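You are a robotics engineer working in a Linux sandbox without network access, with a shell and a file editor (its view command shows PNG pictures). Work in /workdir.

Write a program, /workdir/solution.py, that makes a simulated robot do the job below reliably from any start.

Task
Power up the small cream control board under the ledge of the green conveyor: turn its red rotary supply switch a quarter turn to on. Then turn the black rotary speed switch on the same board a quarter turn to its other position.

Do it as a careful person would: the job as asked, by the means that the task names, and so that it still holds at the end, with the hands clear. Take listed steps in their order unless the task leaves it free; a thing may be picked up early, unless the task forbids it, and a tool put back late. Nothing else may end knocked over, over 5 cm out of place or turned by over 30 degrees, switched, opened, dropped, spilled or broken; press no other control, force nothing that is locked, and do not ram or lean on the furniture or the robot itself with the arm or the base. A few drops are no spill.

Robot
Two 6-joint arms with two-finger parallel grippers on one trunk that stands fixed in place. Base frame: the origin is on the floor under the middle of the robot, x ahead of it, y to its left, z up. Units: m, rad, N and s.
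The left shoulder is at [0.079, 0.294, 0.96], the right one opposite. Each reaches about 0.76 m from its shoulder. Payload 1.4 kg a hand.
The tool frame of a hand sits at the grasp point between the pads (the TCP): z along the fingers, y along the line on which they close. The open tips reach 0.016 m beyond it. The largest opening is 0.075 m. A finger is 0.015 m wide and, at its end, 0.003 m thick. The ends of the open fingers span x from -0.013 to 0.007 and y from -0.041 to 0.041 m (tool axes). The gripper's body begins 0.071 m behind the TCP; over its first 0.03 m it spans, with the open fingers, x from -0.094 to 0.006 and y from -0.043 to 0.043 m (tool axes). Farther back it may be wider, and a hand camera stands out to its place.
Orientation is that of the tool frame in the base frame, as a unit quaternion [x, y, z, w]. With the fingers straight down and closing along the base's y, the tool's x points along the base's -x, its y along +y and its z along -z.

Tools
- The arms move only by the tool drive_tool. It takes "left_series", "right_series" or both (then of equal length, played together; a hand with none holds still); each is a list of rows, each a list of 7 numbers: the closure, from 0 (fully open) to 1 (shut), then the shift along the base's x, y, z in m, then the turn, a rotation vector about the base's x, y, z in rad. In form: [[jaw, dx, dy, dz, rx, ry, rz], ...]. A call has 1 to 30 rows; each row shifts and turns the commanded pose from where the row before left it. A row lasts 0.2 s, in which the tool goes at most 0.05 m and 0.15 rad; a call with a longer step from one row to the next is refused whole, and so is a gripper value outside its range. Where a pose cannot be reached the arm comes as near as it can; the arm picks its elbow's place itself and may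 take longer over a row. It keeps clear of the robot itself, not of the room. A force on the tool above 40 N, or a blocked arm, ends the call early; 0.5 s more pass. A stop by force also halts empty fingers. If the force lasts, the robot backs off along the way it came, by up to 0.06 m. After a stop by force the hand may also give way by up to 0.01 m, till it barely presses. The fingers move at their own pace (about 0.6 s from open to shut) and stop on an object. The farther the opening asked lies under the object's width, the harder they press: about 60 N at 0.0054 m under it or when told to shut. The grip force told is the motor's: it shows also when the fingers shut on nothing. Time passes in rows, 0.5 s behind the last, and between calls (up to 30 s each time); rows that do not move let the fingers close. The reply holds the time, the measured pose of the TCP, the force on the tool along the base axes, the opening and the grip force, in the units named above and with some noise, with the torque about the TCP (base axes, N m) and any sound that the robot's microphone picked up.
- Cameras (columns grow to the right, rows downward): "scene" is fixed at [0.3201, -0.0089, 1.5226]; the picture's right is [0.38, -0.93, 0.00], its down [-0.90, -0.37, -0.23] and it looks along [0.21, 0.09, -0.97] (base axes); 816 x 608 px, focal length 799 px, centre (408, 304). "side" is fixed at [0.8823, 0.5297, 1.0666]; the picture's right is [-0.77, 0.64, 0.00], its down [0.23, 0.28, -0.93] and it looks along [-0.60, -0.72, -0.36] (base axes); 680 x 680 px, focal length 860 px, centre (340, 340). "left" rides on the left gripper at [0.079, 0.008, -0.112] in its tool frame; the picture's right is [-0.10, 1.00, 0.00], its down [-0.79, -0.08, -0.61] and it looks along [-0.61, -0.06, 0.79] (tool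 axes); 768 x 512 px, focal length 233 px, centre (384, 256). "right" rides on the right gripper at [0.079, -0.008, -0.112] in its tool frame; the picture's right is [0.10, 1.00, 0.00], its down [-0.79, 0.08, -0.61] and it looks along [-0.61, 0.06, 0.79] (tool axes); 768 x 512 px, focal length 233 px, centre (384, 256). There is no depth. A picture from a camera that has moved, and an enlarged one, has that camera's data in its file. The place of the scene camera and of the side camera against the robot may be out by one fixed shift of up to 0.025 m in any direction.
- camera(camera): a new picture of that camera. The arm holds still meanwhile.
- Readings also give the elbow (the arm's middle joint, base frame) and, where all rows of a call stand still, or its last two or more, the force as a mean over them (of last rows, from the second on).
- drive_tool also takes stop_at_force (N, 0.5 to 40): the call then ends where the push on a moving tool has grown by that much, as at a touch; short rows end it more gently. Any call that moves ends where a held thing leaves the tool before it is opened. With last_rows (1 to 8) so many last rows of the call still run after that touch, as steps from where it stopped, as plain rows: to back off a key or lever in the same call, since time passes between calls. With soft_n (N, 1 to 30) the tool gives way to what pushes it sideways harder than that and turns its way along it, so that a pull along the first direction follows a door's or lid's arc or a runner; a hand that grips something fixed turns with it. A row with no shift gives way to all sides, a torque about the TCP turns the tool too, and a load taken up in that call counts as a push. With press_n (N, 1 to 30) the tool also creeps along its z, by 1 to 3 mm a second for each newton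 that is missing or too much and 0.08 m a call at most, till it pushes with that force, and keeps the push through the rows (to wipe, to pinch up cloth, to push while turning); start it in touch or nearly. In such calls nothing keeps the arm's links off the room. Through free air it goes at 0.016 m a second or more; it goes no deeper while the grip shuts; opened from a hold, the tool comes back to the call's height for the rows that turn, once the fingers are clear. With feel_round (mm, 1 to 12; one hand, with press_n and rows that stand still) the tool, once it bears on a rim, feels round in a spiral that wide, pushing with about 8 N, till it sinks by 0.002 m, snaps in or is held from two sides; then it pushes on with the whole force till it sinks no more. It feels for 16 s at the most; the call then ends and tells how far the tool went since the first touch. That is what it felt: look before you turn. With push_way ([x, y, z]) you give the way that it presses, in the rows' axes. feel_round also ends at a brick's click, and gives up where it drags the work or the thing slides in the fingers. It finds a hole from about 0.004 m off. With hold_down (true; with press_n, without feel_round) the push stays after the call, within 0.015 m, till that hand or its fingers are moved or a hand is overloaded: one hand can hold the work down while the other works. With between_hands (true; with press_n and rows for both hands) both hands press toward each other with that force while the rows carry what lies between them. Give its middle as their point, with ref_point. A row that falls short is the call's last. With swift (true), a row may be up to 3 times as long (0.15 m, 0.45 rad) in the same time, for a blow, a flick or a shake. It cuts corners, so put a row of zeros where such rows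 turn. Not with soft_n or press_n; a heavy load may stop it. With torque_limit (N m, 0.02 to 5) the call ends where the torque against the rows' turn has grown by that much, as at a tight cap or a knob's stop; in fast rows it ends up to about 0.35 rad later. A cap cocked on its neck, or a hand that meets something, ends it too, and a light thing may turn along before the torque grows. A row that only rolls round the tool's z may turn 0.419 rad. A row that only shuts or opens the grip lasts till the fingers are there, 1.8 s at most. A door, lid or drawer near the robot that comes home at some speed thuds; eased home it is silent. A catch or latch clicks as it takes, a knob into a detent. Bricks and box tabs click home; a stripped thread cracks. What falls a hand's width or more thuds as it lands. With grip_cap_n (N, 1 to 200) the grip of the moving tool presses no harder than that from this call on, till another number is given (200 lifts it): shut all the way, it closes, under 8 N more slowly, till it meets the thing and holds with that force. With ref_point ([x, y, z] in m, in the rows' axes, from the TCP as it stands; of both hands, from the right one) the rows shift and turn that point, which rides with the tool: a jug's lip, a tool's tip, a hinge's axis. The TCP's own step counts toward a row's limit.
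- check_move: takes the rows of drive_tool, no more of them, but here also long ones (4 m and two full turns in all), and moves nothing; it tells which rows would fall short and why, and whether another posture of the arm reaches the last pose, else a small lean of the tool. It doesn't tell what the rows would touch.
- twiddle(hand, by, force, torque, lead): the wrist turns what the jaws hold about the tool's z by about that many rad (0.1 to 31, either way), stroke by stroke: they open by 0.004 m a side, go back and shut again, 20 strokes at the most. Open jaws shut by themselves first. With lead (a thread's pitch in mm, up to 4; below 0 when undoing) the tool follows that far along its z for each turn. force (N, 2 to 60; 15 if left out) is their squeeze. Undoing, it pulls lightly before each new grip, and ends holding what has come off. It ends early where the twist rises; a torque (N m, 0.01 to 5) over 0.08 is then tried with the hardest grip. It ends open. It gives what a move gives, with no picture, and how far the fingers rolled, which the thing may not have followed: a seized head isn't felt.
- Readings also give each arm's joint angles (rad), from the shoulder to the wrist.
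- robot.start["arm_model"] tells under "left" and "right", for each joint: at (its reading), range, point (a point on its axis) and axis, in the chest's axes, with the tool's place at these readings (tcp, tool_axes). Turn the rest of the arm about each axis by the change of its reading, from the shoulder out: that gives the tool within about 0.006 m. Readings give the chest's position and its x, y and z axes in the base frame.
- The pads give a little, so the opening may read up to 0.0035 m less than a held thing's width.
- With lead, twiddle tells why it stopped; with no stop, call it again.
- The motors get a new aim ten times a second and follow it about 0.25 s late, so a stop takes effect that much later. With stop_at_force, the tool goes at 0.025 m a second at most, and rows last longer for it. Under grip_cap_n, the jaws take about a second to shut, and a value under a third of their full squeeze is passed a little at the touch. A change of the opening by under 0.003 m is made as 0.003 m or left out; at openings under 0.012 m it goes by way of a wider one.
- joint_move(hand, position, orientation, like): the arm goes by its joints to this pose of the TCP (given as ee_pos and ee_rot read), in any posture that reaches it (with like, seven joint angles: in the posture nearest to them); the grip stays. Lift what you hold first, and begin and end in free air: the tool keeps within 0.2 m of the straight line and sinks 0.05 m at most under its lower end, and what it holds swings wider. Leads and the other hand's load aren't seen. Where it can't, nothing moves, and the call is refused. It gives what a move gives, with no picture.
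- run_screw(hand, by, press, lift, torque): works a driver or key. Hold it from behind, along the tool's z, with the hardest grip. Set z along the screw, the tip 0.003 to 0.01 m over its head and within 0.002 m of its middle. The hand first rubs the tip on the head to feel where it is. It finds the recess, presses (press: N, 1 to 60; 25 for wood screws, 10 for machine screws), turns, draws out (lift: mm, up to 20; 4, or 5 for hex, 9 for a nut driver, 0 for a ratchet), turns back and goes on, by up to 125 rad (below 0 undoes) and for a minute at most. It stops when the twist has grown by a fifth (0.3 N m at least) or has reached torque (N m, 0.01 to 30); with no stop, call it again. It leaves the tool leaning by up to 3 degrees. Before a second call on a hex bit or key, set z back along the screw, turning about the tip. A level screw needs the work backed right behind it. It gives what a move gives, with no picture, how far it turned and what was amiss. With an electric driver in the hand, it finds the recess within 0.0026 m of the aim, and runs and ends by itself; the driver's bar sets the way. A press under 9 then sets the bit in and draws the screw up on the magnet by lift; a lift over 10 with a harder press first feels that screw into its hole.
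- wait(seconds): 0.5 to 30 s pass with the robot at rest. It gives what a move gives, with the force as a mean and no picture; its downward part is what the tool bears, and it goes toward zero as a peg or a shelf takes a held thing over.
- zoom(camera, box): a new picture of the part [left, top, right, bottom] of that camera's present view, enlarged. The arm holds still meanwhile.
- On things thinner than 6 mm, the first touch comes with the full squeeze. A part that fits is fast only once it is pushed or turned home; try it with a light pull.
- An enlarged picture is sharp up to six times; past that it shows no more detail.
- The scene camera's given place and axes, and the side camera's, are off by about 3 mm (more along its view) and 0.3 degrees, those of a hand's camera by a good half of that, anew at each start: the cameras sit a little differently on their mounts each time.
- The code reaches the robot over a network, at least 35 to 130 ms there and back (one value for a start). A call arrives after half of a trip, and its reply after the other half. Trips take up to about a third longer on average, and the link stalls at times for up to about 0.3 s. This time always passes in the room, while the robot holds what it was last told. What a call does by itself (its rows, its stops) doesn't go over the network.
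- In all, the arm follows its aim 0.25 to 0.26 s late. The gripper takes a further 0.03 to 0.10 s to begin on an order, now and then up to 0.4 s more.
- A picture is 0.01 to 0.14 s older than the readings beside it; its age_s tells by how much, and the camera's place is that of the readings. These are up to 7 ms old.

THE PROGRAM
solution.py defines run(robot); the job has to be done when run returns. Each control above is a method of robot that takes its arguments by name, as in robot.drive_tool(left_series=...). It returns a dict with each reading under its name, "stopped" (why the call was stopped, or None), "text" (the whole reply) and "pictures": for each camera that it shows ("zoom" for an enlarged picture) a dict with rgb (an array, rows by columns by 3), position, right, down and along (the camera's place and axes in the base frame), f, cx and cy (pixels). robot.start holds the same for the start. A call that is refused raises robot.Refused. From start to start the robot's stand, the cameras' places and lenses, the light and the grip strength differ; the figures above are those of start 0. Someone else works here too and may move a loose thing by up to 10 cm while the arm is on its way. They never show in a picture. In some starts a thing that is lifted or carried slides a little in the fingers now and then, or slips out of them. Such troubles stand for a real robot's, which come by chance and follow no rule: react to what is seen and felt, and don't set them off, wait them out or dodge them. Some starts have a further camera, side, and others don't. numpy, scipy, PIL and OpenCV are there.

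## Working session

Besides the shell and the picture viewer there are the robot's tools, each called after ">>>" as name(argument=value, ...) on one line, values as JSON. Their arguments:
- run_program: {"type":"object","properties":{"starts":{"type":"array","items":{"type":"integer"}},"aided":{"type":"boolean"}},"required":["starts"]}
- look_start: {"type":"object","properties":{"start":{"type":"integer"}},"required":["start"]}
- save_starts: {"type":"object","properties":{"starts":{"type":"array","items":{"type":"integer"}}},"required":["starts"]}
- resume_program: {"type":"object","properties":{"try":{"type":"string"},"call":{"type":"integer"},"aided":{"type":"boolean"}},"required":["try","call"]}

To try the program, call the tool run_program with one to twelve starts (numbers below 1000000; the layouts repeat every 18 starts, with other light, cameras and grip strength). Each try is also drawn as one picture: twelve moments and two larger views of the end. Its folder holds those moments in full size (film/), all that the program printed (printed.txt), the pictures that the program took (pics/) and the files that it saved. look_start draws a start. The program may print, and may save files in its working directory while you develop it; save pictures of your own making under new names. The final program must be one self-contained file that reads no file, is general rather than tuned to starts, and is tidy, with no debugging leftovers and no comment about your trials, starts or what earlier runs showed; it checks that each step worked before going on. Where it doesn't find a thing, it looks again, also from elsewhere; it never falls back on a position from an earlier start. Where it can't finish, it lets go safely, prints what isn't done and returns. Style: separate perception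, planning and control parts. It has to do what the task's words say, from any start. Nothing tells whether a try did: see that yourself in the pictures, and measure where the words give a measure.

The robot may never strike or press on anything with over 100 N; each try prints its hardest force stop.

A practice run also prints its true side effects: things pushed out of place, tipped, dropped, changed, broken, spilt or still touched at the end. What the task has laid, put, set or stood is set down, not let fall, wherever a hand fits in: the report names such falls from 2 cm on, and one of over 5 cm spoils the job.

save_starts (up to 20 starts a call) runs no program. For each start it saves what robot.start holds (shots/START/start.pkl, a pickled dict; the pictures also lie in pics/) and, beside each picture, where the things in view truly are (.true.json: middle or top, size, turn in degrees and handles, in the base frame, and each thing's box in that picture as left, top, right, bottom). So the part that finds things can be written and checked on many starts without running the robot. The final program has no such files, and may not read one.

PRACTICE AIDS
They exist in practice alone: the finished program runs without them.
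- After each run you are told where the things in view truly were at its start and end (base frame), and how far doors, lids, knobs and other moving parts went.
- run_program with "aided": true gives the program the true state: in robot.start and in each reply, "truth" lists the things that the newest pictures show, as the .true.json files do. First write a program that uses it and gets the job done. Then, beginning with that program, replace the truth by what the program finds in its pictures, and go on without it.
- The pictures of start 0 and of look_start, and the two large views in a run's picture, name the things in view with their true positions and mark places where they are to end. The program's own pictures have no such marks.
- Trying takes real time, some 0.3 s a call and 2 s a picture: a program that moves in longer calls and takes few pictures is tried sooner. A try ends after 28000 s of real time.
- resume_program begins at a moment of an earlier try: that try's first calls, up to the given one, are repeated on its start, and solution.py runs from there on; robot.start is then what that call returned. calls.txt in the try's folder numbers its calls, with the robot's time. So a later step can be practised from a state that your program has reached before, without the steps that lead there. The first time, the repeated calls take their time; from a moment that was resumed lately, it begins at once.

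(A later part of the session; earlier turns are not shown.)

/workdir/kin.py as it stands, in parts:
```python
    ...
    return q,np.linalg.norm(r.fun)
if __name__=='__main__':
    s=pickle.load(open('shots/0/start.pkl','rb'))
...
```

View /workdir/runs/002_start8/film.png

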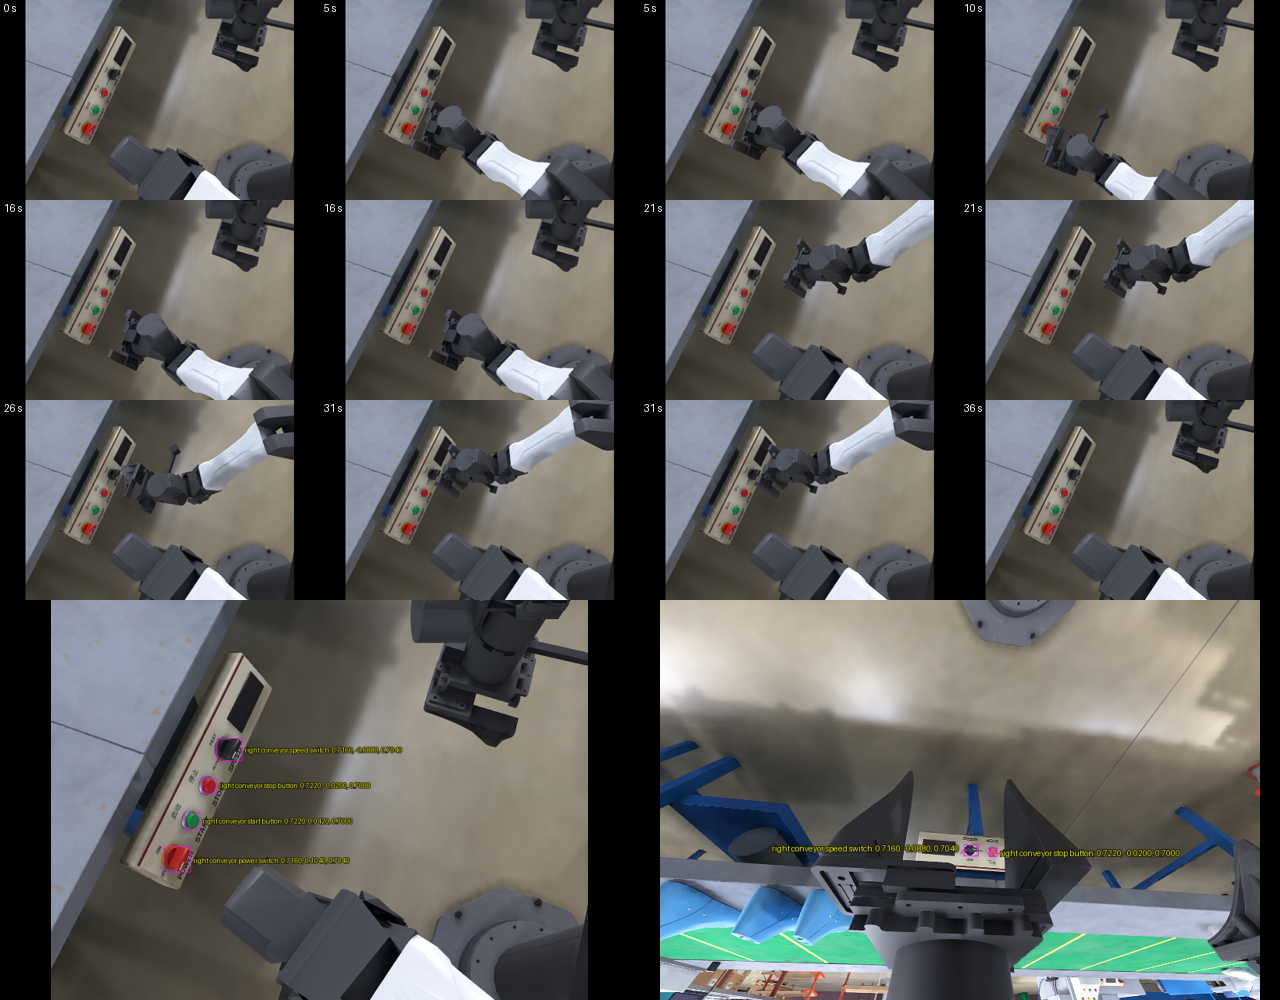

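```bash
cd /workdir; cat > tile.py <<'E'
import sys,cv2,numpy as np,os
def tile(ims,cols,out,names=None):
    h=max(a.shape[0] for a in ims);w=max(a.shape[1] for a in ims)
    ims=[cv2.copyMakeBorder(a,0,h-a.shape[0],0,w-a.shape[1],0) for a in ims]
    if names:
        for a,n in zip(ims,names): cv2.putText(a,str(n),(5,18),0,0.55,(0,255,255),1)
    while len(ims)%cols: ims.append(np.zeros_like(ims[0]))
    cv2.imwrite(out,np.vstack([np.hstack(ims[i:i+cols]) for i in range(0,len(ims),cols)]))
if __name__=='__main__':
    cols=int(sys.argv[1]);sc=float(sys.argv[2]);fs=sys.argv[4:]
    tile([cv2.resize(cv2.imread(f),None,fx=sc,fy=sc,interpolation=cv2.INTER_AREA) for f in fs],cols,sys.argv[3],[os.path.basename(f) for f in fs])
E
cd runs/002_start8/pics; python3 ../../../tile.py 2 1 ../../../view/a.png 008_left.png 010_left.png 013_left.png 015_left.png 016_zoom.png 020_zoom.png;  python3 ../../../tile.py 2 1 ../../../view/b.png 027_right.png 029_right.png 032_right.png 034_right.png 035_zoom.png 039_zoom.png; cat 016_zoom.json 001_zoom.json 005_zoom.json; file 016_zoom.png 001_zoom.png 005_zoom.png
```

```text
{"position": [0.5735, 0.0277, 0.7778], "right": [-0.4916, 0.0944, -0.8657], "down": [-0.4934, 0.7889, 0.3662], "along": [0.7175, 0.6072, -0.3413], "f": 597.4, "cx": 384.0, "cy": 322.6, "age_s": 0.066}{"position": [0.4399, 0.2044, 1.5129], "right": [-0.9359, -0.3522, 0.0], "down": [-0.3301, 0.8773, -0.3485], "along": [0.1227, -0.3262, -0.9373], "f": 1275.9, "cx": 623.3, "cy": 343.7, "age_s": 0.085}{"position": [0.122, 0.542, 1.0022], "right": [-0.8151, -0.5793, 0.0], "down": [-0.1104, 0.1554, -0.9817], "along": [0.5687, -0.8002, -0.1906], "f": 4251.7, "cx": 1594.5, "cy": -586.2, "age_s": 0.08}bash: file: command not found
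```

View /workdir/view/a.png

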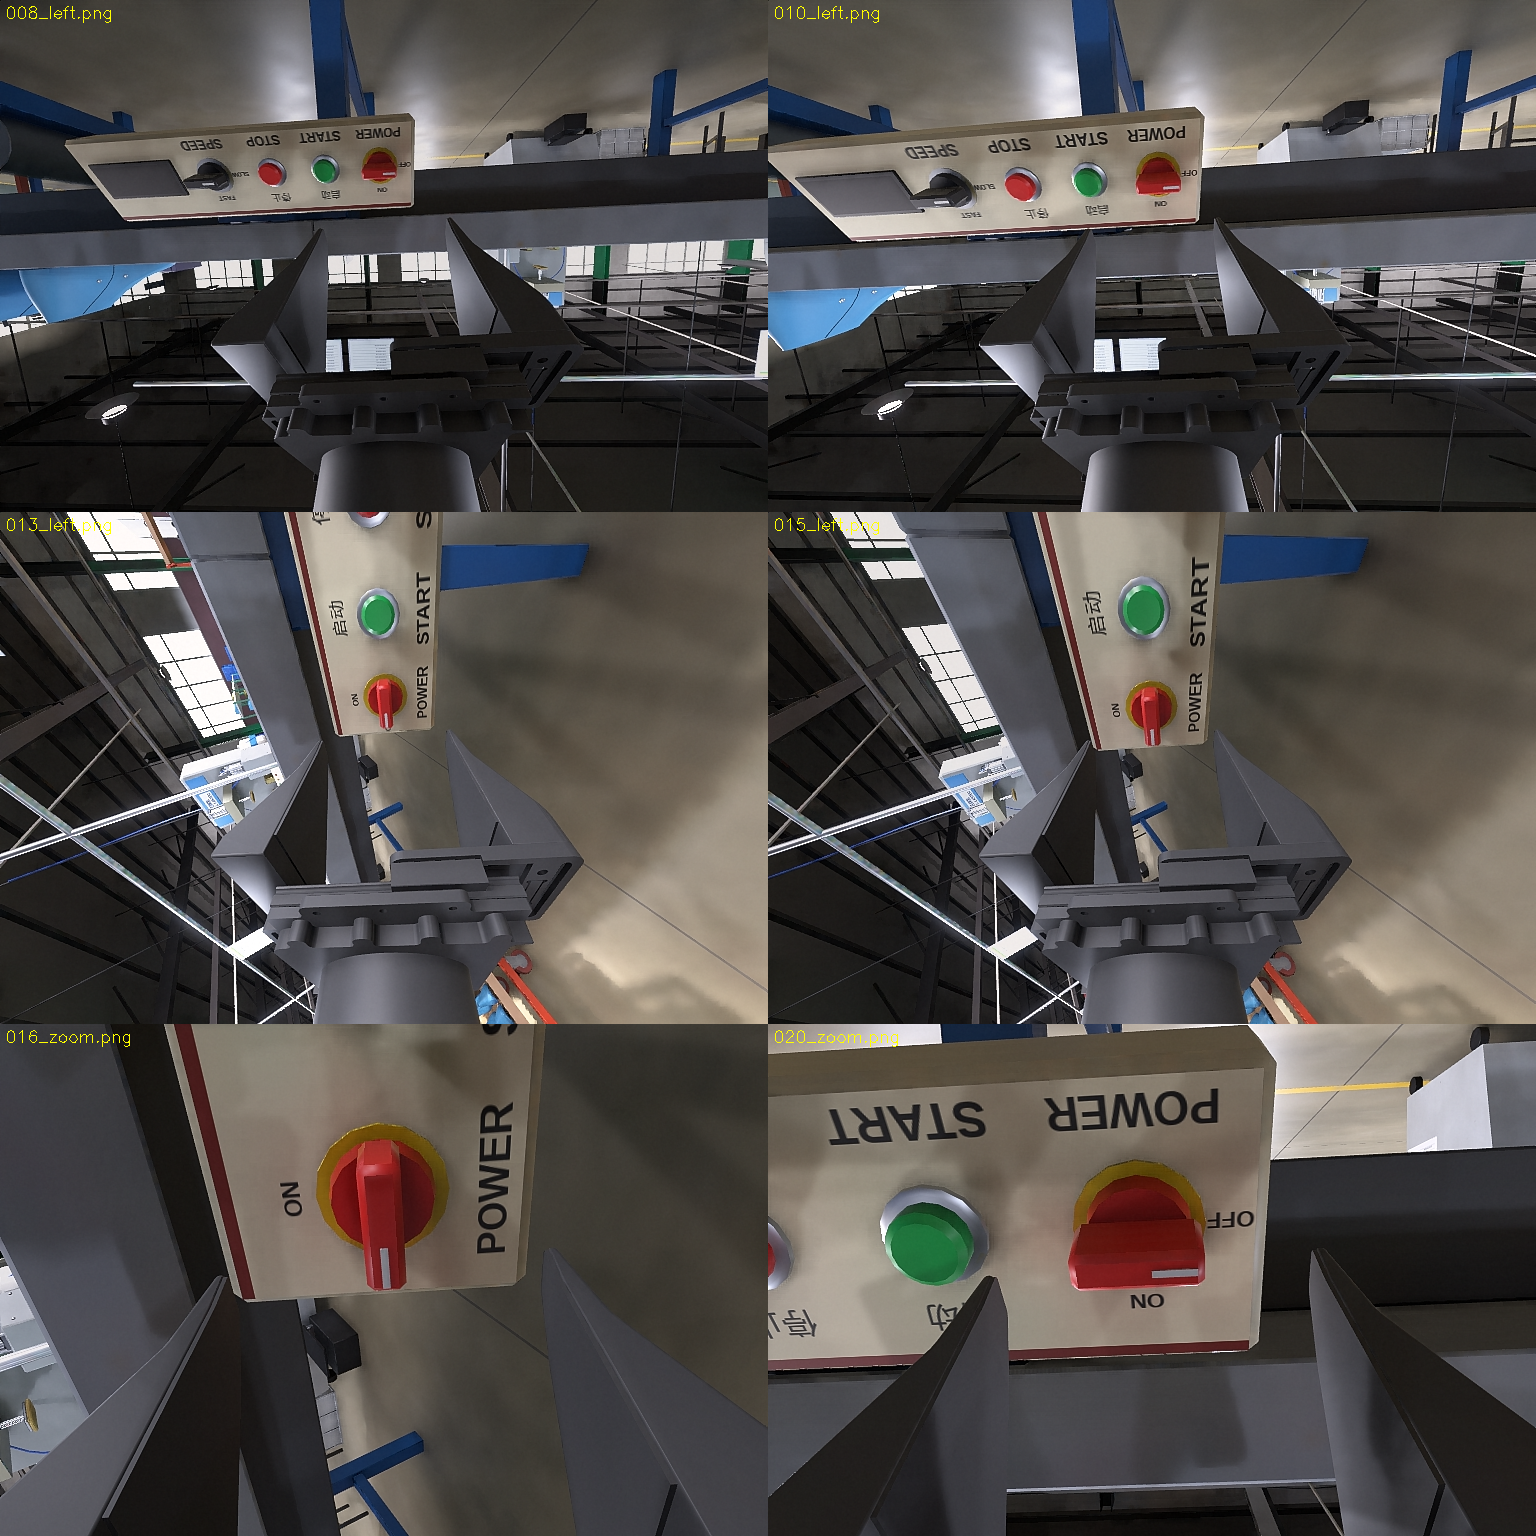

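View /workdir/view/b.png

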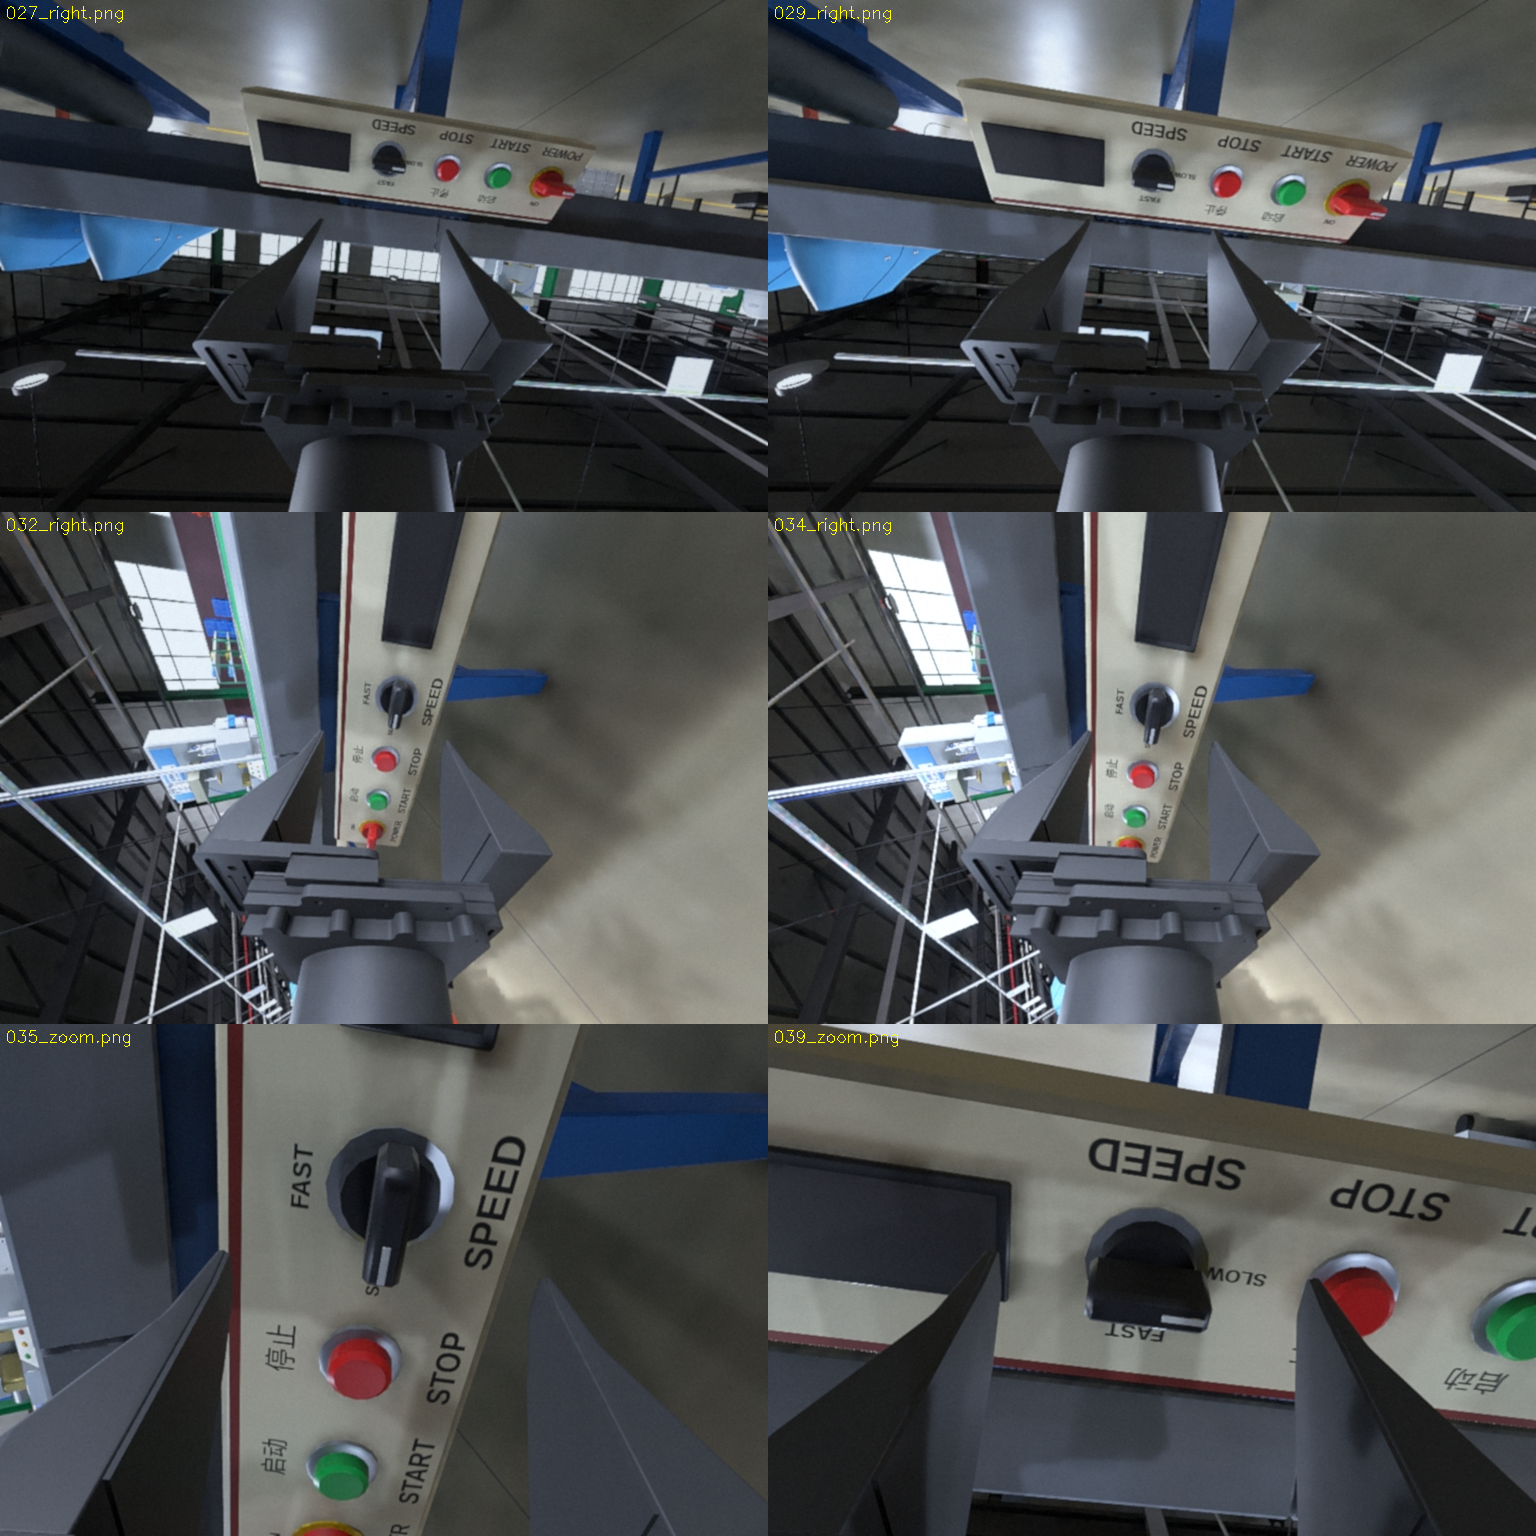

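```bash
cd /workdir/runs/002_start8/pics; python3 ../../../tile.py 2 1 ../../../view/a.png 002_zoom.png 003_zoom.png 005_zoom.png 006_zoom.png; python3 -c "
import cv2
for i in range(1,7): print(cv2.imread(f'00{i}_zoom.png').shape)"
```

```text
(608, 816, 3)
(608, 816, 3)
(608, 816, 3)
(680, 680, 3)
(680, 680, 3)
(680, 680, 3)
```

View /workdir/view/a.png

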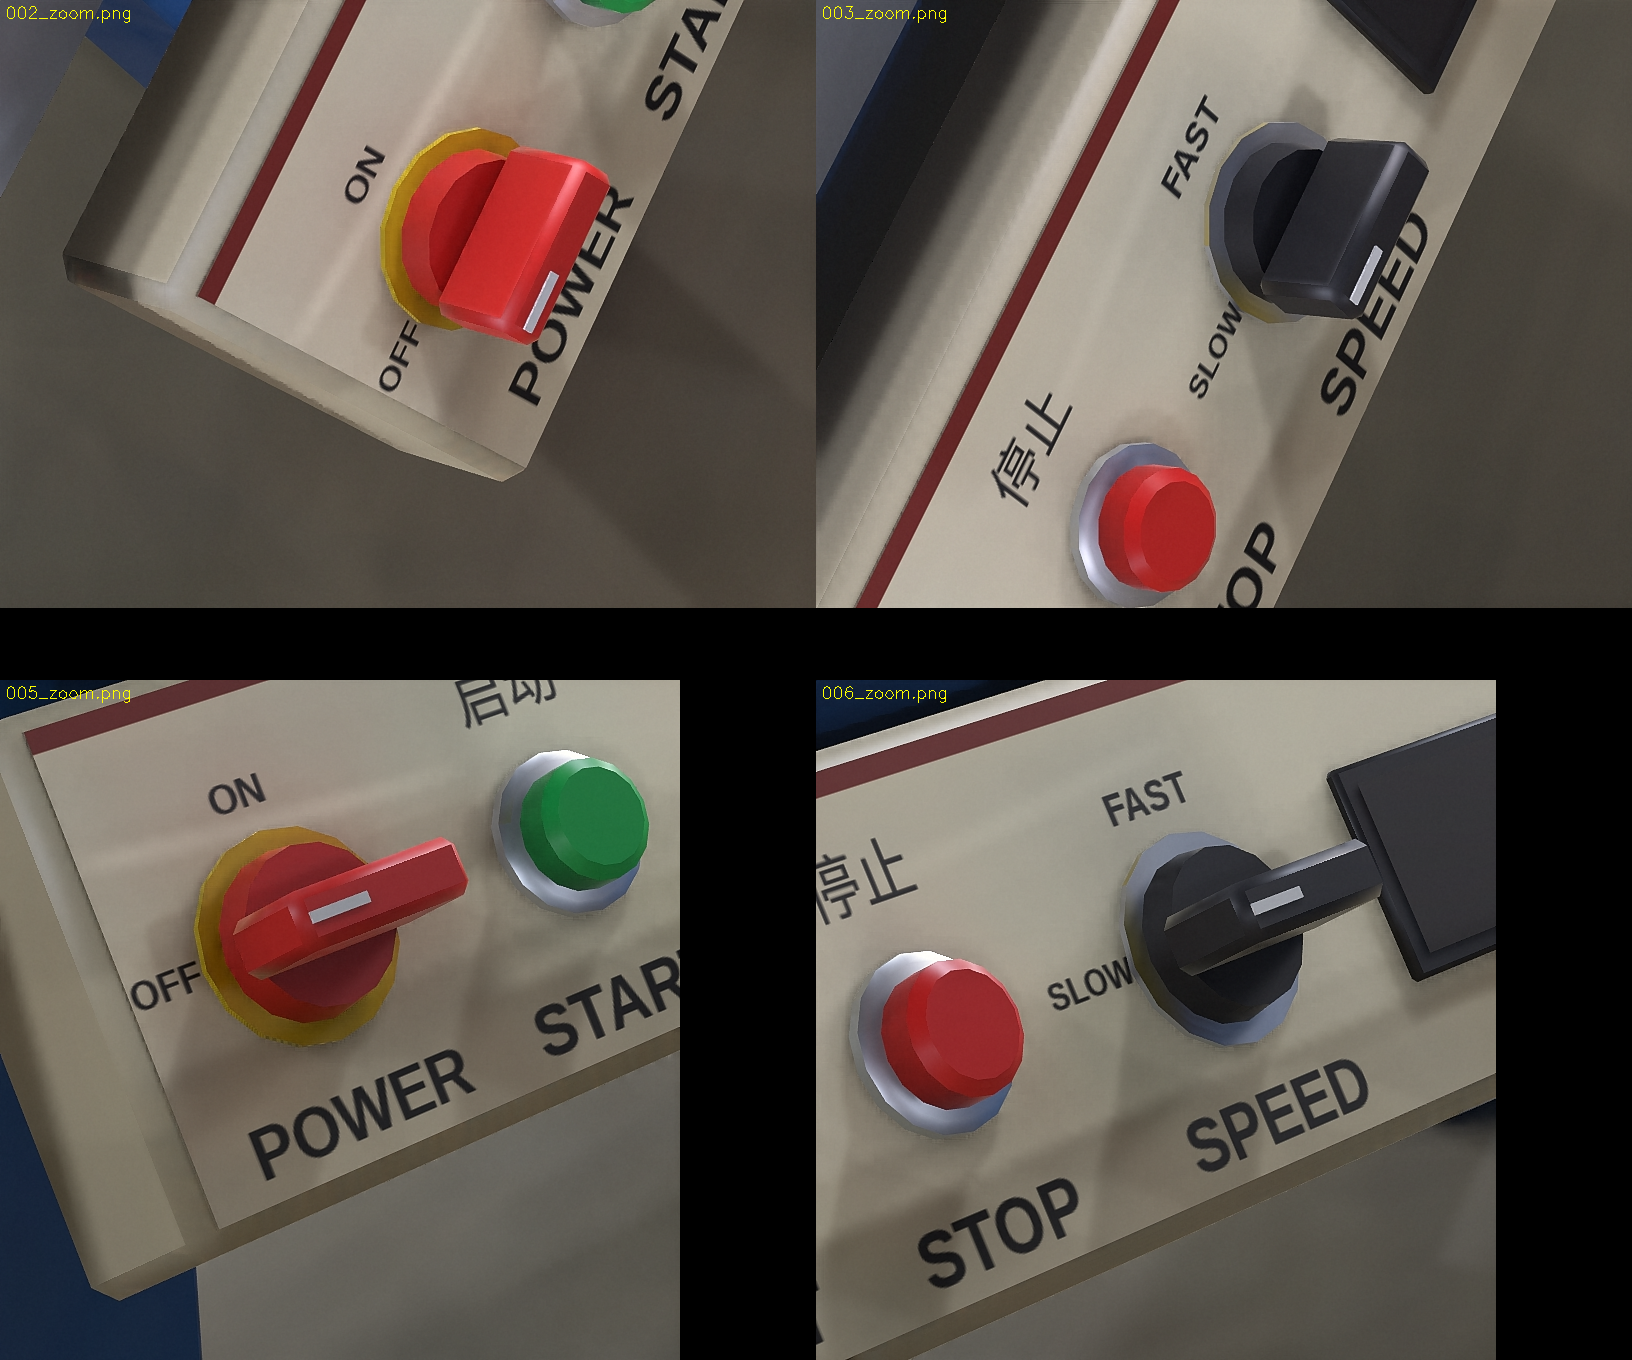

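```bash
cd /workdir; cat > rect.py <<'E'
import pickle,numpy as np,cv2
from tile import tile
L=dict(pickle.load(open('runs/002_start8/log.pkl','rb')))
O=np.array([.728,.104,.697]);B=np.array([[0,-1,0],[.5,0,.866],[-.866,0,.5]]).T
def proj(c,X):
    d=X-c['position'];z=d@c['along']
    return np.stack([c['cx']+c['f']*(d@c['right'])/z,c['cy']+c['f']*(d@c['down'])/z],-1)
def rect(c,ur,vr,s,h=0):
    u,v=np.meshgrid(np.arange(ur[0],ur[1],1/s),np.arange(vr[1],vr[0],-1/s))
    X=O+np.stack([u,v,0*u+h],-1)@B.T/1000
    p=proj(c,X).astype(np.float32)-0.5
    im=cv2.remap(c['rgb'][:,:,::-1].copy(),p[...,0],p[...,1],cv2.INTER_CUBIC)
    for a in range(int(np.ceil(ur[0]/10))*10,int(ur[1]),10):
        x=int((a-ur[0])*s);cv2.line(im,(x,0),(x,8),(255,255,0));
        if a%20==0: cv2.putText(im,str(a),(x-8,20),0,.4,(255,255,0))
    for a in range(int(np.ceil(vr[0]/10))*10,int(vr[1]),10):
        y=int((vr[1]-a)*s);cv2.line(im,(0,y),(8,y),(255,255,0));cv2.putText(im,str(a),(10,y+4),0,.4,(255,255,0))
    for a in (0,62,124,192): cv2.drawMarker(im,(int((a-ur[0])*s),int(vr[1]*s)),(255,0,255))
    return im
if __name__=='__main__':
    tile([rect(L[k]['pictures'][n],(-50,350),(-65,65),4) for k,n in (('sceneall','zoom'),('sideall','zoom'),('cam left 0.16 0','left'))],1,'view/a.png')
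E
python3 rect.py
```

```text
(no output)
```

View /workdir/view/a.png

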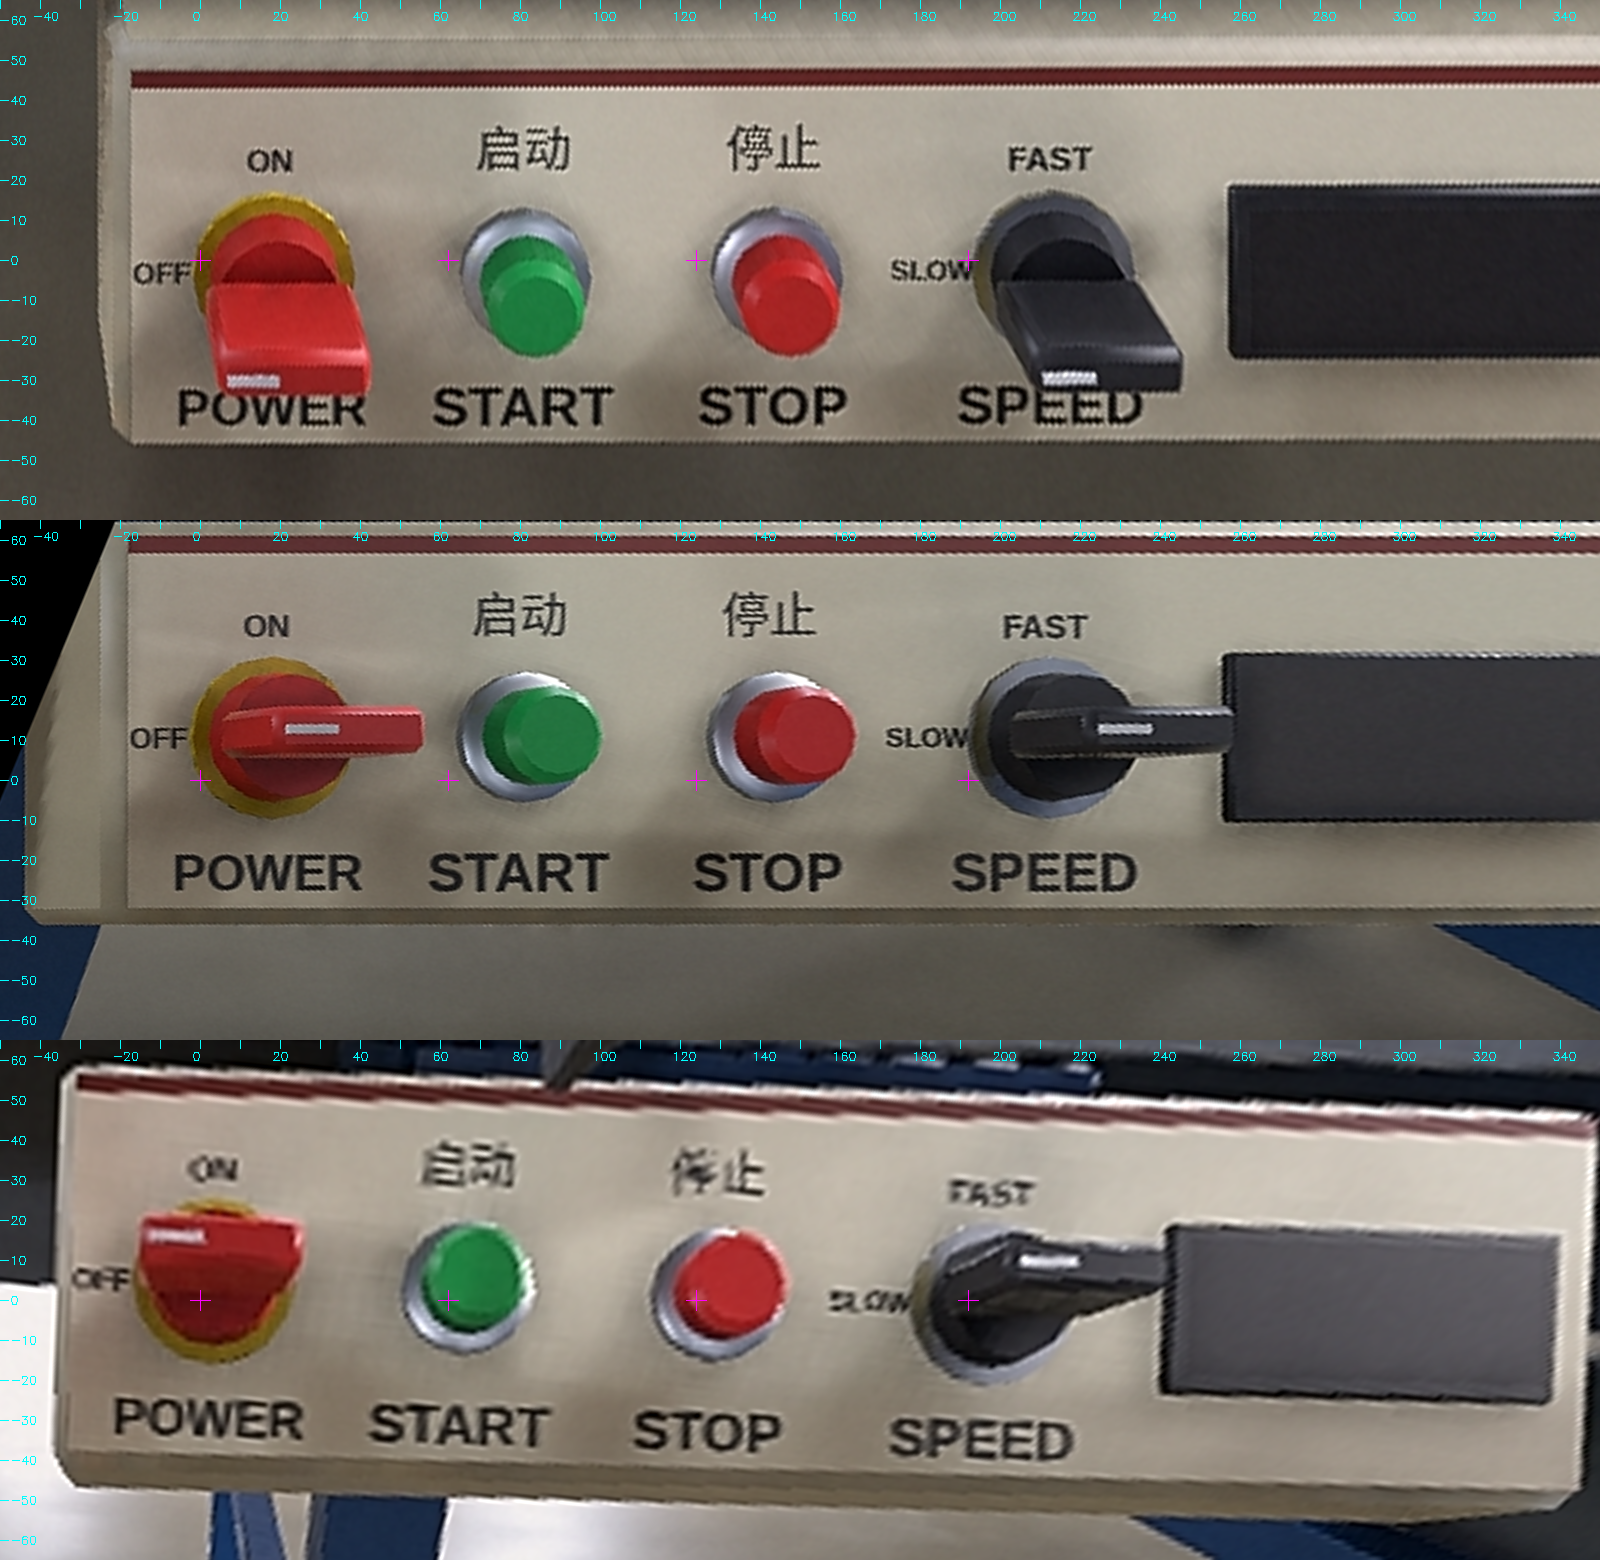

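```bash
cd /workdir; cat > percep.py <<'E'
import itertools
from dataclasses import dataclass, field, replace

import cv2
import numpy as np
from scipy.ndimage import gaussian_filter1d, map_coordinates
from scipy.spatial.transform import Rotation

MM = 1e-3
UP = np.array([0.0, 0.0, 1.0])
PLACE = {"power": 0.0, "start": 62.0, "stop": 124.0, "speed": 192.0}
SWITCHES = ("power", "speed")
SLOPE = np.radians(30)
D = dict(collar_r=19.8, collar_h=1.0, disc_r=16.0, disc_h=8.0, wing_l=18.0, wing_t=6.0, wing_h=28.0, wing_c=2.0,
         p0=2.0, p1=15.0, pw=1.5, ph=28.3,
         but_r=12.0, but_h=12.0, but_c=2.0, but_0=3.0,
         s0=46.0, s1=50.0, u0=-35.0, u1=340.0, v0=-42.0, d0=236.0, d1=332.0, dv0=-21.0, dv1=21.0, dh=3.0)


def turn(vector):
    return Rotation.from_rotvec(vector).as_matrix()


def unit(vector):
    return vector / np.linalg.norm(vector, axis=-1, keepdims=True)


def ring(radius, height, corners=24):
    angle = np.arange(corners) * 2 * np.pi / corners
    return np.c_[radius * np.cos(angle), radius * np.sin(angle), np.full(corners, height)]


def slab(us, vs, heights):
    return np.array(list(itertools.product(us, vs, heights)), float)


@dataclass
class Part:
    owner: str
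    cue: str
    corners: np.ndarray
    turns: bool = False
    against: tuple = ()


def board_parts(D=D):
    parts = [Part("face", "light", slab((D['u0'], D['u1']), (D['v0'], D['s1']), (0,))),
             Part("stripe", "dark", slab((D['u0'], D['u1']), (D['s0'], D['s1']), (0,))),
             Part("display", "dark", slab((D['d0'], D['d1']), (D['dv0'], D['dv1']), (0, D['dh']))),
             Part("collar", "yellow", np.r_[ring(D['collar_r'], 0), ring(D['collar_r'], D['collar_h'])])]
    for name, cue in (("start", "green"), ("stop", "red")):
        cap = np.r_[ring(D['but_r'], D['but_0']), ring(D['but_r'], D['but_h'] - D['but_c']), ring(D['but_r'] - D['but_c'], D['but_h'])]
        parts.append(Part(name, cue, cap + (PLACE[name], 0, 0)))
    for name, cue in (("power", "red"), ("speed", "dark")):
        at = (PLACE[name], 0, 0)
        l, t, h, c = D['wing_l'], D['wing_t'], D['wing_h'], D['wing_c']
        wing = np.r_[slab((-l, l), (c - t, t - c), (D['disc_h'], h - c)), slab((c - l, l - c), (-t, t), (D['disc_h'], h - c)),
                     slab((c - l, l - c), (c - t, t - c), (h,))]
        parts += [Part(name, cue, np.r_[ring(D['disc_r'], D['collar_h']), ring(D['disc_r'], D['disc_h'])] + at),
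                  Part(name, cue, wing + at, True),
                  Part(name, "white", slab((-D['p1'], -D['p0']), (-D['pw'], D['pw']), (D['ph'],)) + at, True)]
    return parts


PARTS = board_parts()


@dataclass
class Board:
    axes: np.ndarray
    origin: np.ndarray
    angle: dict = field(default_factory=lambda: dict.fromkeys(SWITCHES, 0.0))

    def place(self, points, turned_with=None):
        points = np.asarray(points, float)
        if turned_with:
            axle = np.array([PLACE[turned_with], 0, 0])
            points = axle + (points - axle) @ turn(UP * self.angle[turned_with])
        return self.origin + MM * points @ self.axes.T


class View:
    def __init__(self, picture):
        self.position = np.asarray(picture["position"], float)
        u, _, vt = np.linalg.svd(np.array([picture[k] for k in ("right", "down", "along")], float).T)
        self.axes = u @ vt
        self.f = float(picture["f"])
        self.centre = np.array([picture["cx"], picture["cy"]]) - 0.5
        self.rgb = cv2.GaussianBlur(np.asarray(picture["rgb"], np.float32), (0, 0), 0.7)
        self.size = np.array(self.rgb.shape[1::-1])
        r, g, b = np.moveaxis(self.rgb, 2, 0)
        grey = (r + g + b) / 3
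        self.cues = {"red": r - g, "green": g - r, "yellow": g - b, "light": grey, "dark": -grey, "white": (g + b) / 2}

    def depth(self, points):
        return (points - self.position) @ self.axes[:, 2]

    def project(self, points):
        local = (points - self.position) @ self.axes
        return self.centre + self.f * local[..., :2] / np.maximum(local[..., 2:], 0.01)

    def ray(self, pixel):
        return unit(self.axes @ np.r_[(pixel - self.centre) / self.f, 1.0])

    def shows(self, pixels, margin=2):
        return np.all((pixels >= margin) & (pixels < self.size - 1 - margin), axis=-1)

    def sample(self, cue, pixels):
        return map_coordinates(self.cues[cue], [pixels[..., 1], pixels[..., 0]], order=1, mode="nearest")


def outline(view, board, parts=PARTS, spacing=2.0):
    """returns list of dict arrays"""
    hulls = []
    for part in parts:
        corners = board.place(part.corners, part.owner if part.turns else None)
        pixels = view.project(corners)
        order = cv2.convexHull(pixels.astype(np.float32), returnPoints=False, clockwise=False)[:, 0]
        hulls.append((order, corners[order], pixels[order]))
    out = []
    for k, (part, (order, corners, pixels)) in enumerate(zip(parts, hulls)):
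        nxt = np.roll(np.arange(len(order)), -1)
        length = np.linalg.norm(corners[nxt] - corners, axis=1) / MM
        run = np.r_[0, np.cumsum(length)]
        step = spacing * (2 if run[-1] > 200 else 0.5 if run[-1] < 50 else 1)
        s = np.arange(step / 2, run[-1], step)
        e = np.searchsorted(run, s, "right") - 1
        a = ((s - run[e]) / length[e])[:, None]
        local = part.corners[order][e] * (1 - a) + part.corners[order][nxt[e]] * a
        world = corners[e] * (1 - a) + corners[nxt[e]] * a
        along = unit(pixels[nxt[e]] - pixels[e])
        normal = np.c_[along[:, 1], -along[:, 0]]
        p = view.project(world)
        keep = view.shows(p, 3) & (view.depth(world) > 0.04)
        if part.owner == "face":
            keep &= local[:, 1] < D['v0'] + 1e-2 if parts is PARTS else local[:, 1] < part.corners[:, 1].min() + 1e-2
        if part.owner == "stripe":
            keep &= local[:, 1] < part.corners[:, 1].max() - 1e-2
        px = view.f * MM / np.maximum(view.depth(world), 0.04)
        if part.cue != "white":
            for j, (other, (_, _, hull)) in enumerate(zip(parts, hulls)):
                if j == k or other.owner in ("face", "stripe") or other.cue == "white" or (other.owner == "collar" and part.owner == "power"):
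                    continue
                d = unit(np.roll(hull, -1, 0) - hull)
                outside = np.einsum("nej,ej->ne", p[:, None] - hull, np.c_[d[:, 1], -d[:, 0]]).max(1)
                keep &= outside > np.maximum(1.5, 1.5 * px)
        out.append(dict(k=k, local=local[keep], normal=normal[keep], pixel=p[keep], px=px[keep],
                        i0=order[e][keep], i1=order[nxt[e]][keep], a=a[keep]))
    return out


def match(view, samples, parts, reach):
    for s in samples:
        n = len(s["pixel"])
        if not n:
            s.update(found=s["pixel"], good=np.zeros(0, bool)); continue
        span = np.maximum(reach * s["px"], 2.5)
        t = np.linspace(-1, 1, 41)
        profile = view.sample(parts[s["k"]].cue, s["pixel"][:, None] + (span[:, None] * t)[..., None] * s["normal"][:, None])
        drop = -gaussian_filter1d(profile, 1.5, axis=1, order=1, mode="nearest")
        best = np.argmax(drop * (1 - 0.4 * t ** 2), axis=1).clip(1, len(t) - 2)
        rows = np.arange(n)
        for _ in range(3):
            best = (best + (drop[rows, best + 1] > drop[rows, best]) - (drop[rows, best - 1] > drop[rows, best])).clip(1, len(t) - 2)
        a, b, c = (drop[rows, best + i] for i in (-1, 0, 1))
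        offset = (t[best] + (t[1] - t[0]) * np.clip(0.5 * (c - a) / np.maximum(2 * b - a - c, 1e-6), -1, 1)) * span
        s["found"] = s["pixel"] + offset[:, None] * s["normal"]
        s["slope"] = b / (span * (t[1] - t[0]))
        s["good"] = (b >= a) & (b >= c) & (s["slope"] > 3.0) & (np.abs(t[best]) < 0.85)
    return samples


def nudged(board, x, about):
    spin = turn(x[3:6])
    return Board(spin @ board.axes, about + spin @ (board.origin - about) + x[:3],
                 {n: board.angle[n] + x[6 + i] for i, n in enumerate(SWITCHES)})


def fit(view, board, reaches=(8, 6, 4, 3, 2, 2), parts=PARTS):
    for reach in reaches:
        samples = match(view, outline(view, board, parts), parts, reach)
        used = [(parts[s["k"]], s["local"][s["good"]], s["found"][s["good"]], s["normal"][s["good"]], s["px"][s["good"]]) for s in samples]
        if sum(len(u[1]) for u in used) < 20: return board, 0, samples
        found, normal, px = (np.concatenate([u[i] for u in used]) for i in (2, 3, 4))
        def points(b):
            return np.concatenate([b.place(l, p.owner if p.turns else None) for p, l, *_ in used])
        def miss(b):
            return np.sum((view.project(points(b)) - found) * normal, 1)
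        about = points(board).mean(0)
        scale = np.maximum(0.15 * reach * px, 0.4)
        for _ in range(3):
            r = miss(board)
            J = np.array([(miss(nudged(board, 1e-5 * e, about)) - r) / 1e-5 for e in np.eye(8)]).T
            w = 1 / (scale ** 2 + r ** 2)
            H = J.T @ (w[:, None] * J) + np.diag(1 / np.r_[[0.01] * 3, [0.03] * 3, [0.1] * 2] ** 2)
            board = nudged(board, -np.linalg.solve(H, J.T @ (w * r)), about)
    r = miss(board)
    total = sum(len(s["good"]) for s in samples)
    return board, np.sum(np.abs(r) < np.maximum(0.8 * px, 0.8)) / total, samples


def draw(view, board, samples=None, zoom=1, parts=PARTS):
    im = cv2.resize(view.rgb[:, :, ::-1].clip(0, 255).astype(np.uint8), None, fx=zoom, fy=zoom, interpolation=cv2.INTER_CUBIC)
    samples = match(view, outline(view, board, parts), parts, 2)
    for s in samples:
        for p, q, g in zip(s["pixel"], s["found"], s["good"]):
            ok = g and np.linalg.norm(p - q) < max(0.8, 0.8 * s['px'].mean())
            cv2.circle(im, tuple(np.int32(((p + .5) * zoom - .5) * 16)), 16, (255, 255, 0) if ok else (255, 0, 255), -1, cv2.LINE_AA, 4)
    return im
E
cat > t1.py <<'E'
import pickle,numpy as np,cv2,time
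from percep import *
from tile import tile
L=dict(pickle.load(open('runs/002_start8/log.pkl','rb')))
O=np.array([.728,.104,.697]);B=np.array([[0,-1,0],[.5,0,np.sqrt(.75)],[-np.sqrt(.75),0,.5]]).T
ims=[];res=[]
for k,r in L.items():
    if k=='start' or not r.get('pictures'): continue
    v=View(list(r['pictures'].values())[0])
    b=Board(B,O.copy())
    if k.startswith('scene'): b.origin+=B@[.018,-.003,0]
    if k.startswith('side'): b.origin+=B@[.018,.0105,0]
    t=time.time()
    b,q,s=fit(v,b,(12,12,8,8,6,4,3,2,2))
    print(k,round(q,2),np.round((b.origin-O)*1000,1),np.degrees(Rotation.from_matrix(b.axes@B.T).as_rotvec()).round(1),{n:round(np.degrees(a),1) for n,a in b.angle.items()},round(time.time()-t,2))
    res.append((k,v,b,q));ims.append(draw(v,b))
pickle.dump(res,open('cal.pkl','wb'))
tile(ims[:6],3,'view/a.png');tile([ims[i] for i in (6,9,10,12,14,17,18,20)],2,'view/b.png')
E
python3 t1.py
```

```text
sceneall 0.92 [ -6.3 -16.3  10. ] [ 0.1 -0.4  0.2] {'power': np.float64(-2.5), 'speed': np.float64(-2.1)} 0.13
sceneP 0.94 [ -7.5 -15.8  13.8] [ 0.3 -0.8  0.2] {'power': np.float64(-1.0), 'speed': np.float64(0.0)} 0.11
sceneS 0.93 [ -8.7 -14.4  17.5] [ 1.1 -0.9  0.5] {'power': np.float64(-0.0), 'speed': np.float64(-0.5)} 0.11
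sideall 0.92 [  0.4 -14.   11.5] [-0.   0.7 -0. ] {'power': np.float64(-2.2), 'speed': np.float64(-1.5)} 0.12
sideP 0.91 [  0.2 -13.6  11.5] [-0.2  0.4 -0.4] {'power': np.float64(-1.5), 'speed': np.float64(0.0)} 0.11
sideS 0.94 [  0.7 -14.7  11.4] [0.1 0.3 0.1] {'power': np.float64(0.0), 'speed': np.float64(-1.4)} 0.11
cam left 0.16 0 0.89 [-2.6 -3.1  4.8] [ 1.6 -0.1 -0. ] {'power': np.float64(0.6), 'speed': np.float64(-0.2)} 0.17
cam left 0.1 0 0.89 [-2.8 -0.1  3.8] [ 1.7 -0.   0.4] {'power': np.float64(0.1), 'speed': np.float64(-0.2)} 0.13
cam left 0.1 -90 0.85 [-1.6 -3.2  3. ] [1.7 0.  0.3] {'power': np.float64(-0.5), 'speed': np.float64(0.0)} 0.11
cam left 0.06 -90 0.9 [-1.9 -4.2  2.3] [1.5 0.1 0. ] {'power': np.float64(-0.9), 'speed': np.float64(0.0)} 0.1
zoom left 0.06 -90 0.83 [-1.9 -4.   2.5] [1.6 0.  0. ] {'power': np.float64(-0.0), 'speed': np.float64(0.0)} 0.11
cam left 0.06 0 0.85 [-4.6 -4.3  3.1] [ 1.8 -0.   0. ] {'power': np.float64(0.5), 'speed': np.float64(-0.7)} 0.12
zoom left 0.06 0 0.91 [-4.7 -4.4  3.2] [ 1.7 -0.   0. ] {'power': np.float64(0.2), 'speed': np.float64(0.0)} 0.13
cam right 0.16 0 0.59 [-0.   0.7  5.7] [ 1.6 -9.1 -3.2] {'power': np.float64(16.9), 'speed': np.float64(18.9)} 0.13
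cam right 0.1 0 0.78 [3.9 0.8 2.3] [ 2.3  1.4 -1.5] {'power': np.float64(1.4), 'speed': np.float64(2.0)} 0.13
cam right 0.1 -90 0.5 [-1.1 -6.   5.7] [ 0.2 -0.3 -3.4] {'power': np.float64(-2.3), 'speed': np.float64(-9.7)} 0.12
cam right 0.06 -90 0.42 [ 2.2 -9.   4.8] [ 0.4 -0.8 -3.3] {'power': np.float64(-0.0), 'speed': np.float64(-7.8)} 0.11
zoom right 0.06 -90 0.67 [  1.3 -10.1   6.2] [ 0.4 -2.2 -3.5] {'power': np.float64(0.0), 'speed': np.float64(-5.5)} 0.12
cam right 0.06 0 0.76 [ 5.6 -0.7  5.4] [ 2.4  1.2 -1.6] {'power': np.float64(1.6), 'speed': np.float64(2.4)} 0.13
zoom right 0.06 0 0.77 [ 5.4 -0.7  5.2] [ 2.4  1.5 -1.7] {'power': np.float64(-0.0), 'speed': np.float64(2.0)} 0.12Traceback (most recent call last):
  File "/workdir/t1.py", line 18, in <module>
    tile(ims[:6],3,'view/a.png');tile([ims[i] for i in (6,9,10,12,14,17,18,20)],2,'view/b.png')
                                       ~~~^^^
IndexError: list index out of range
```

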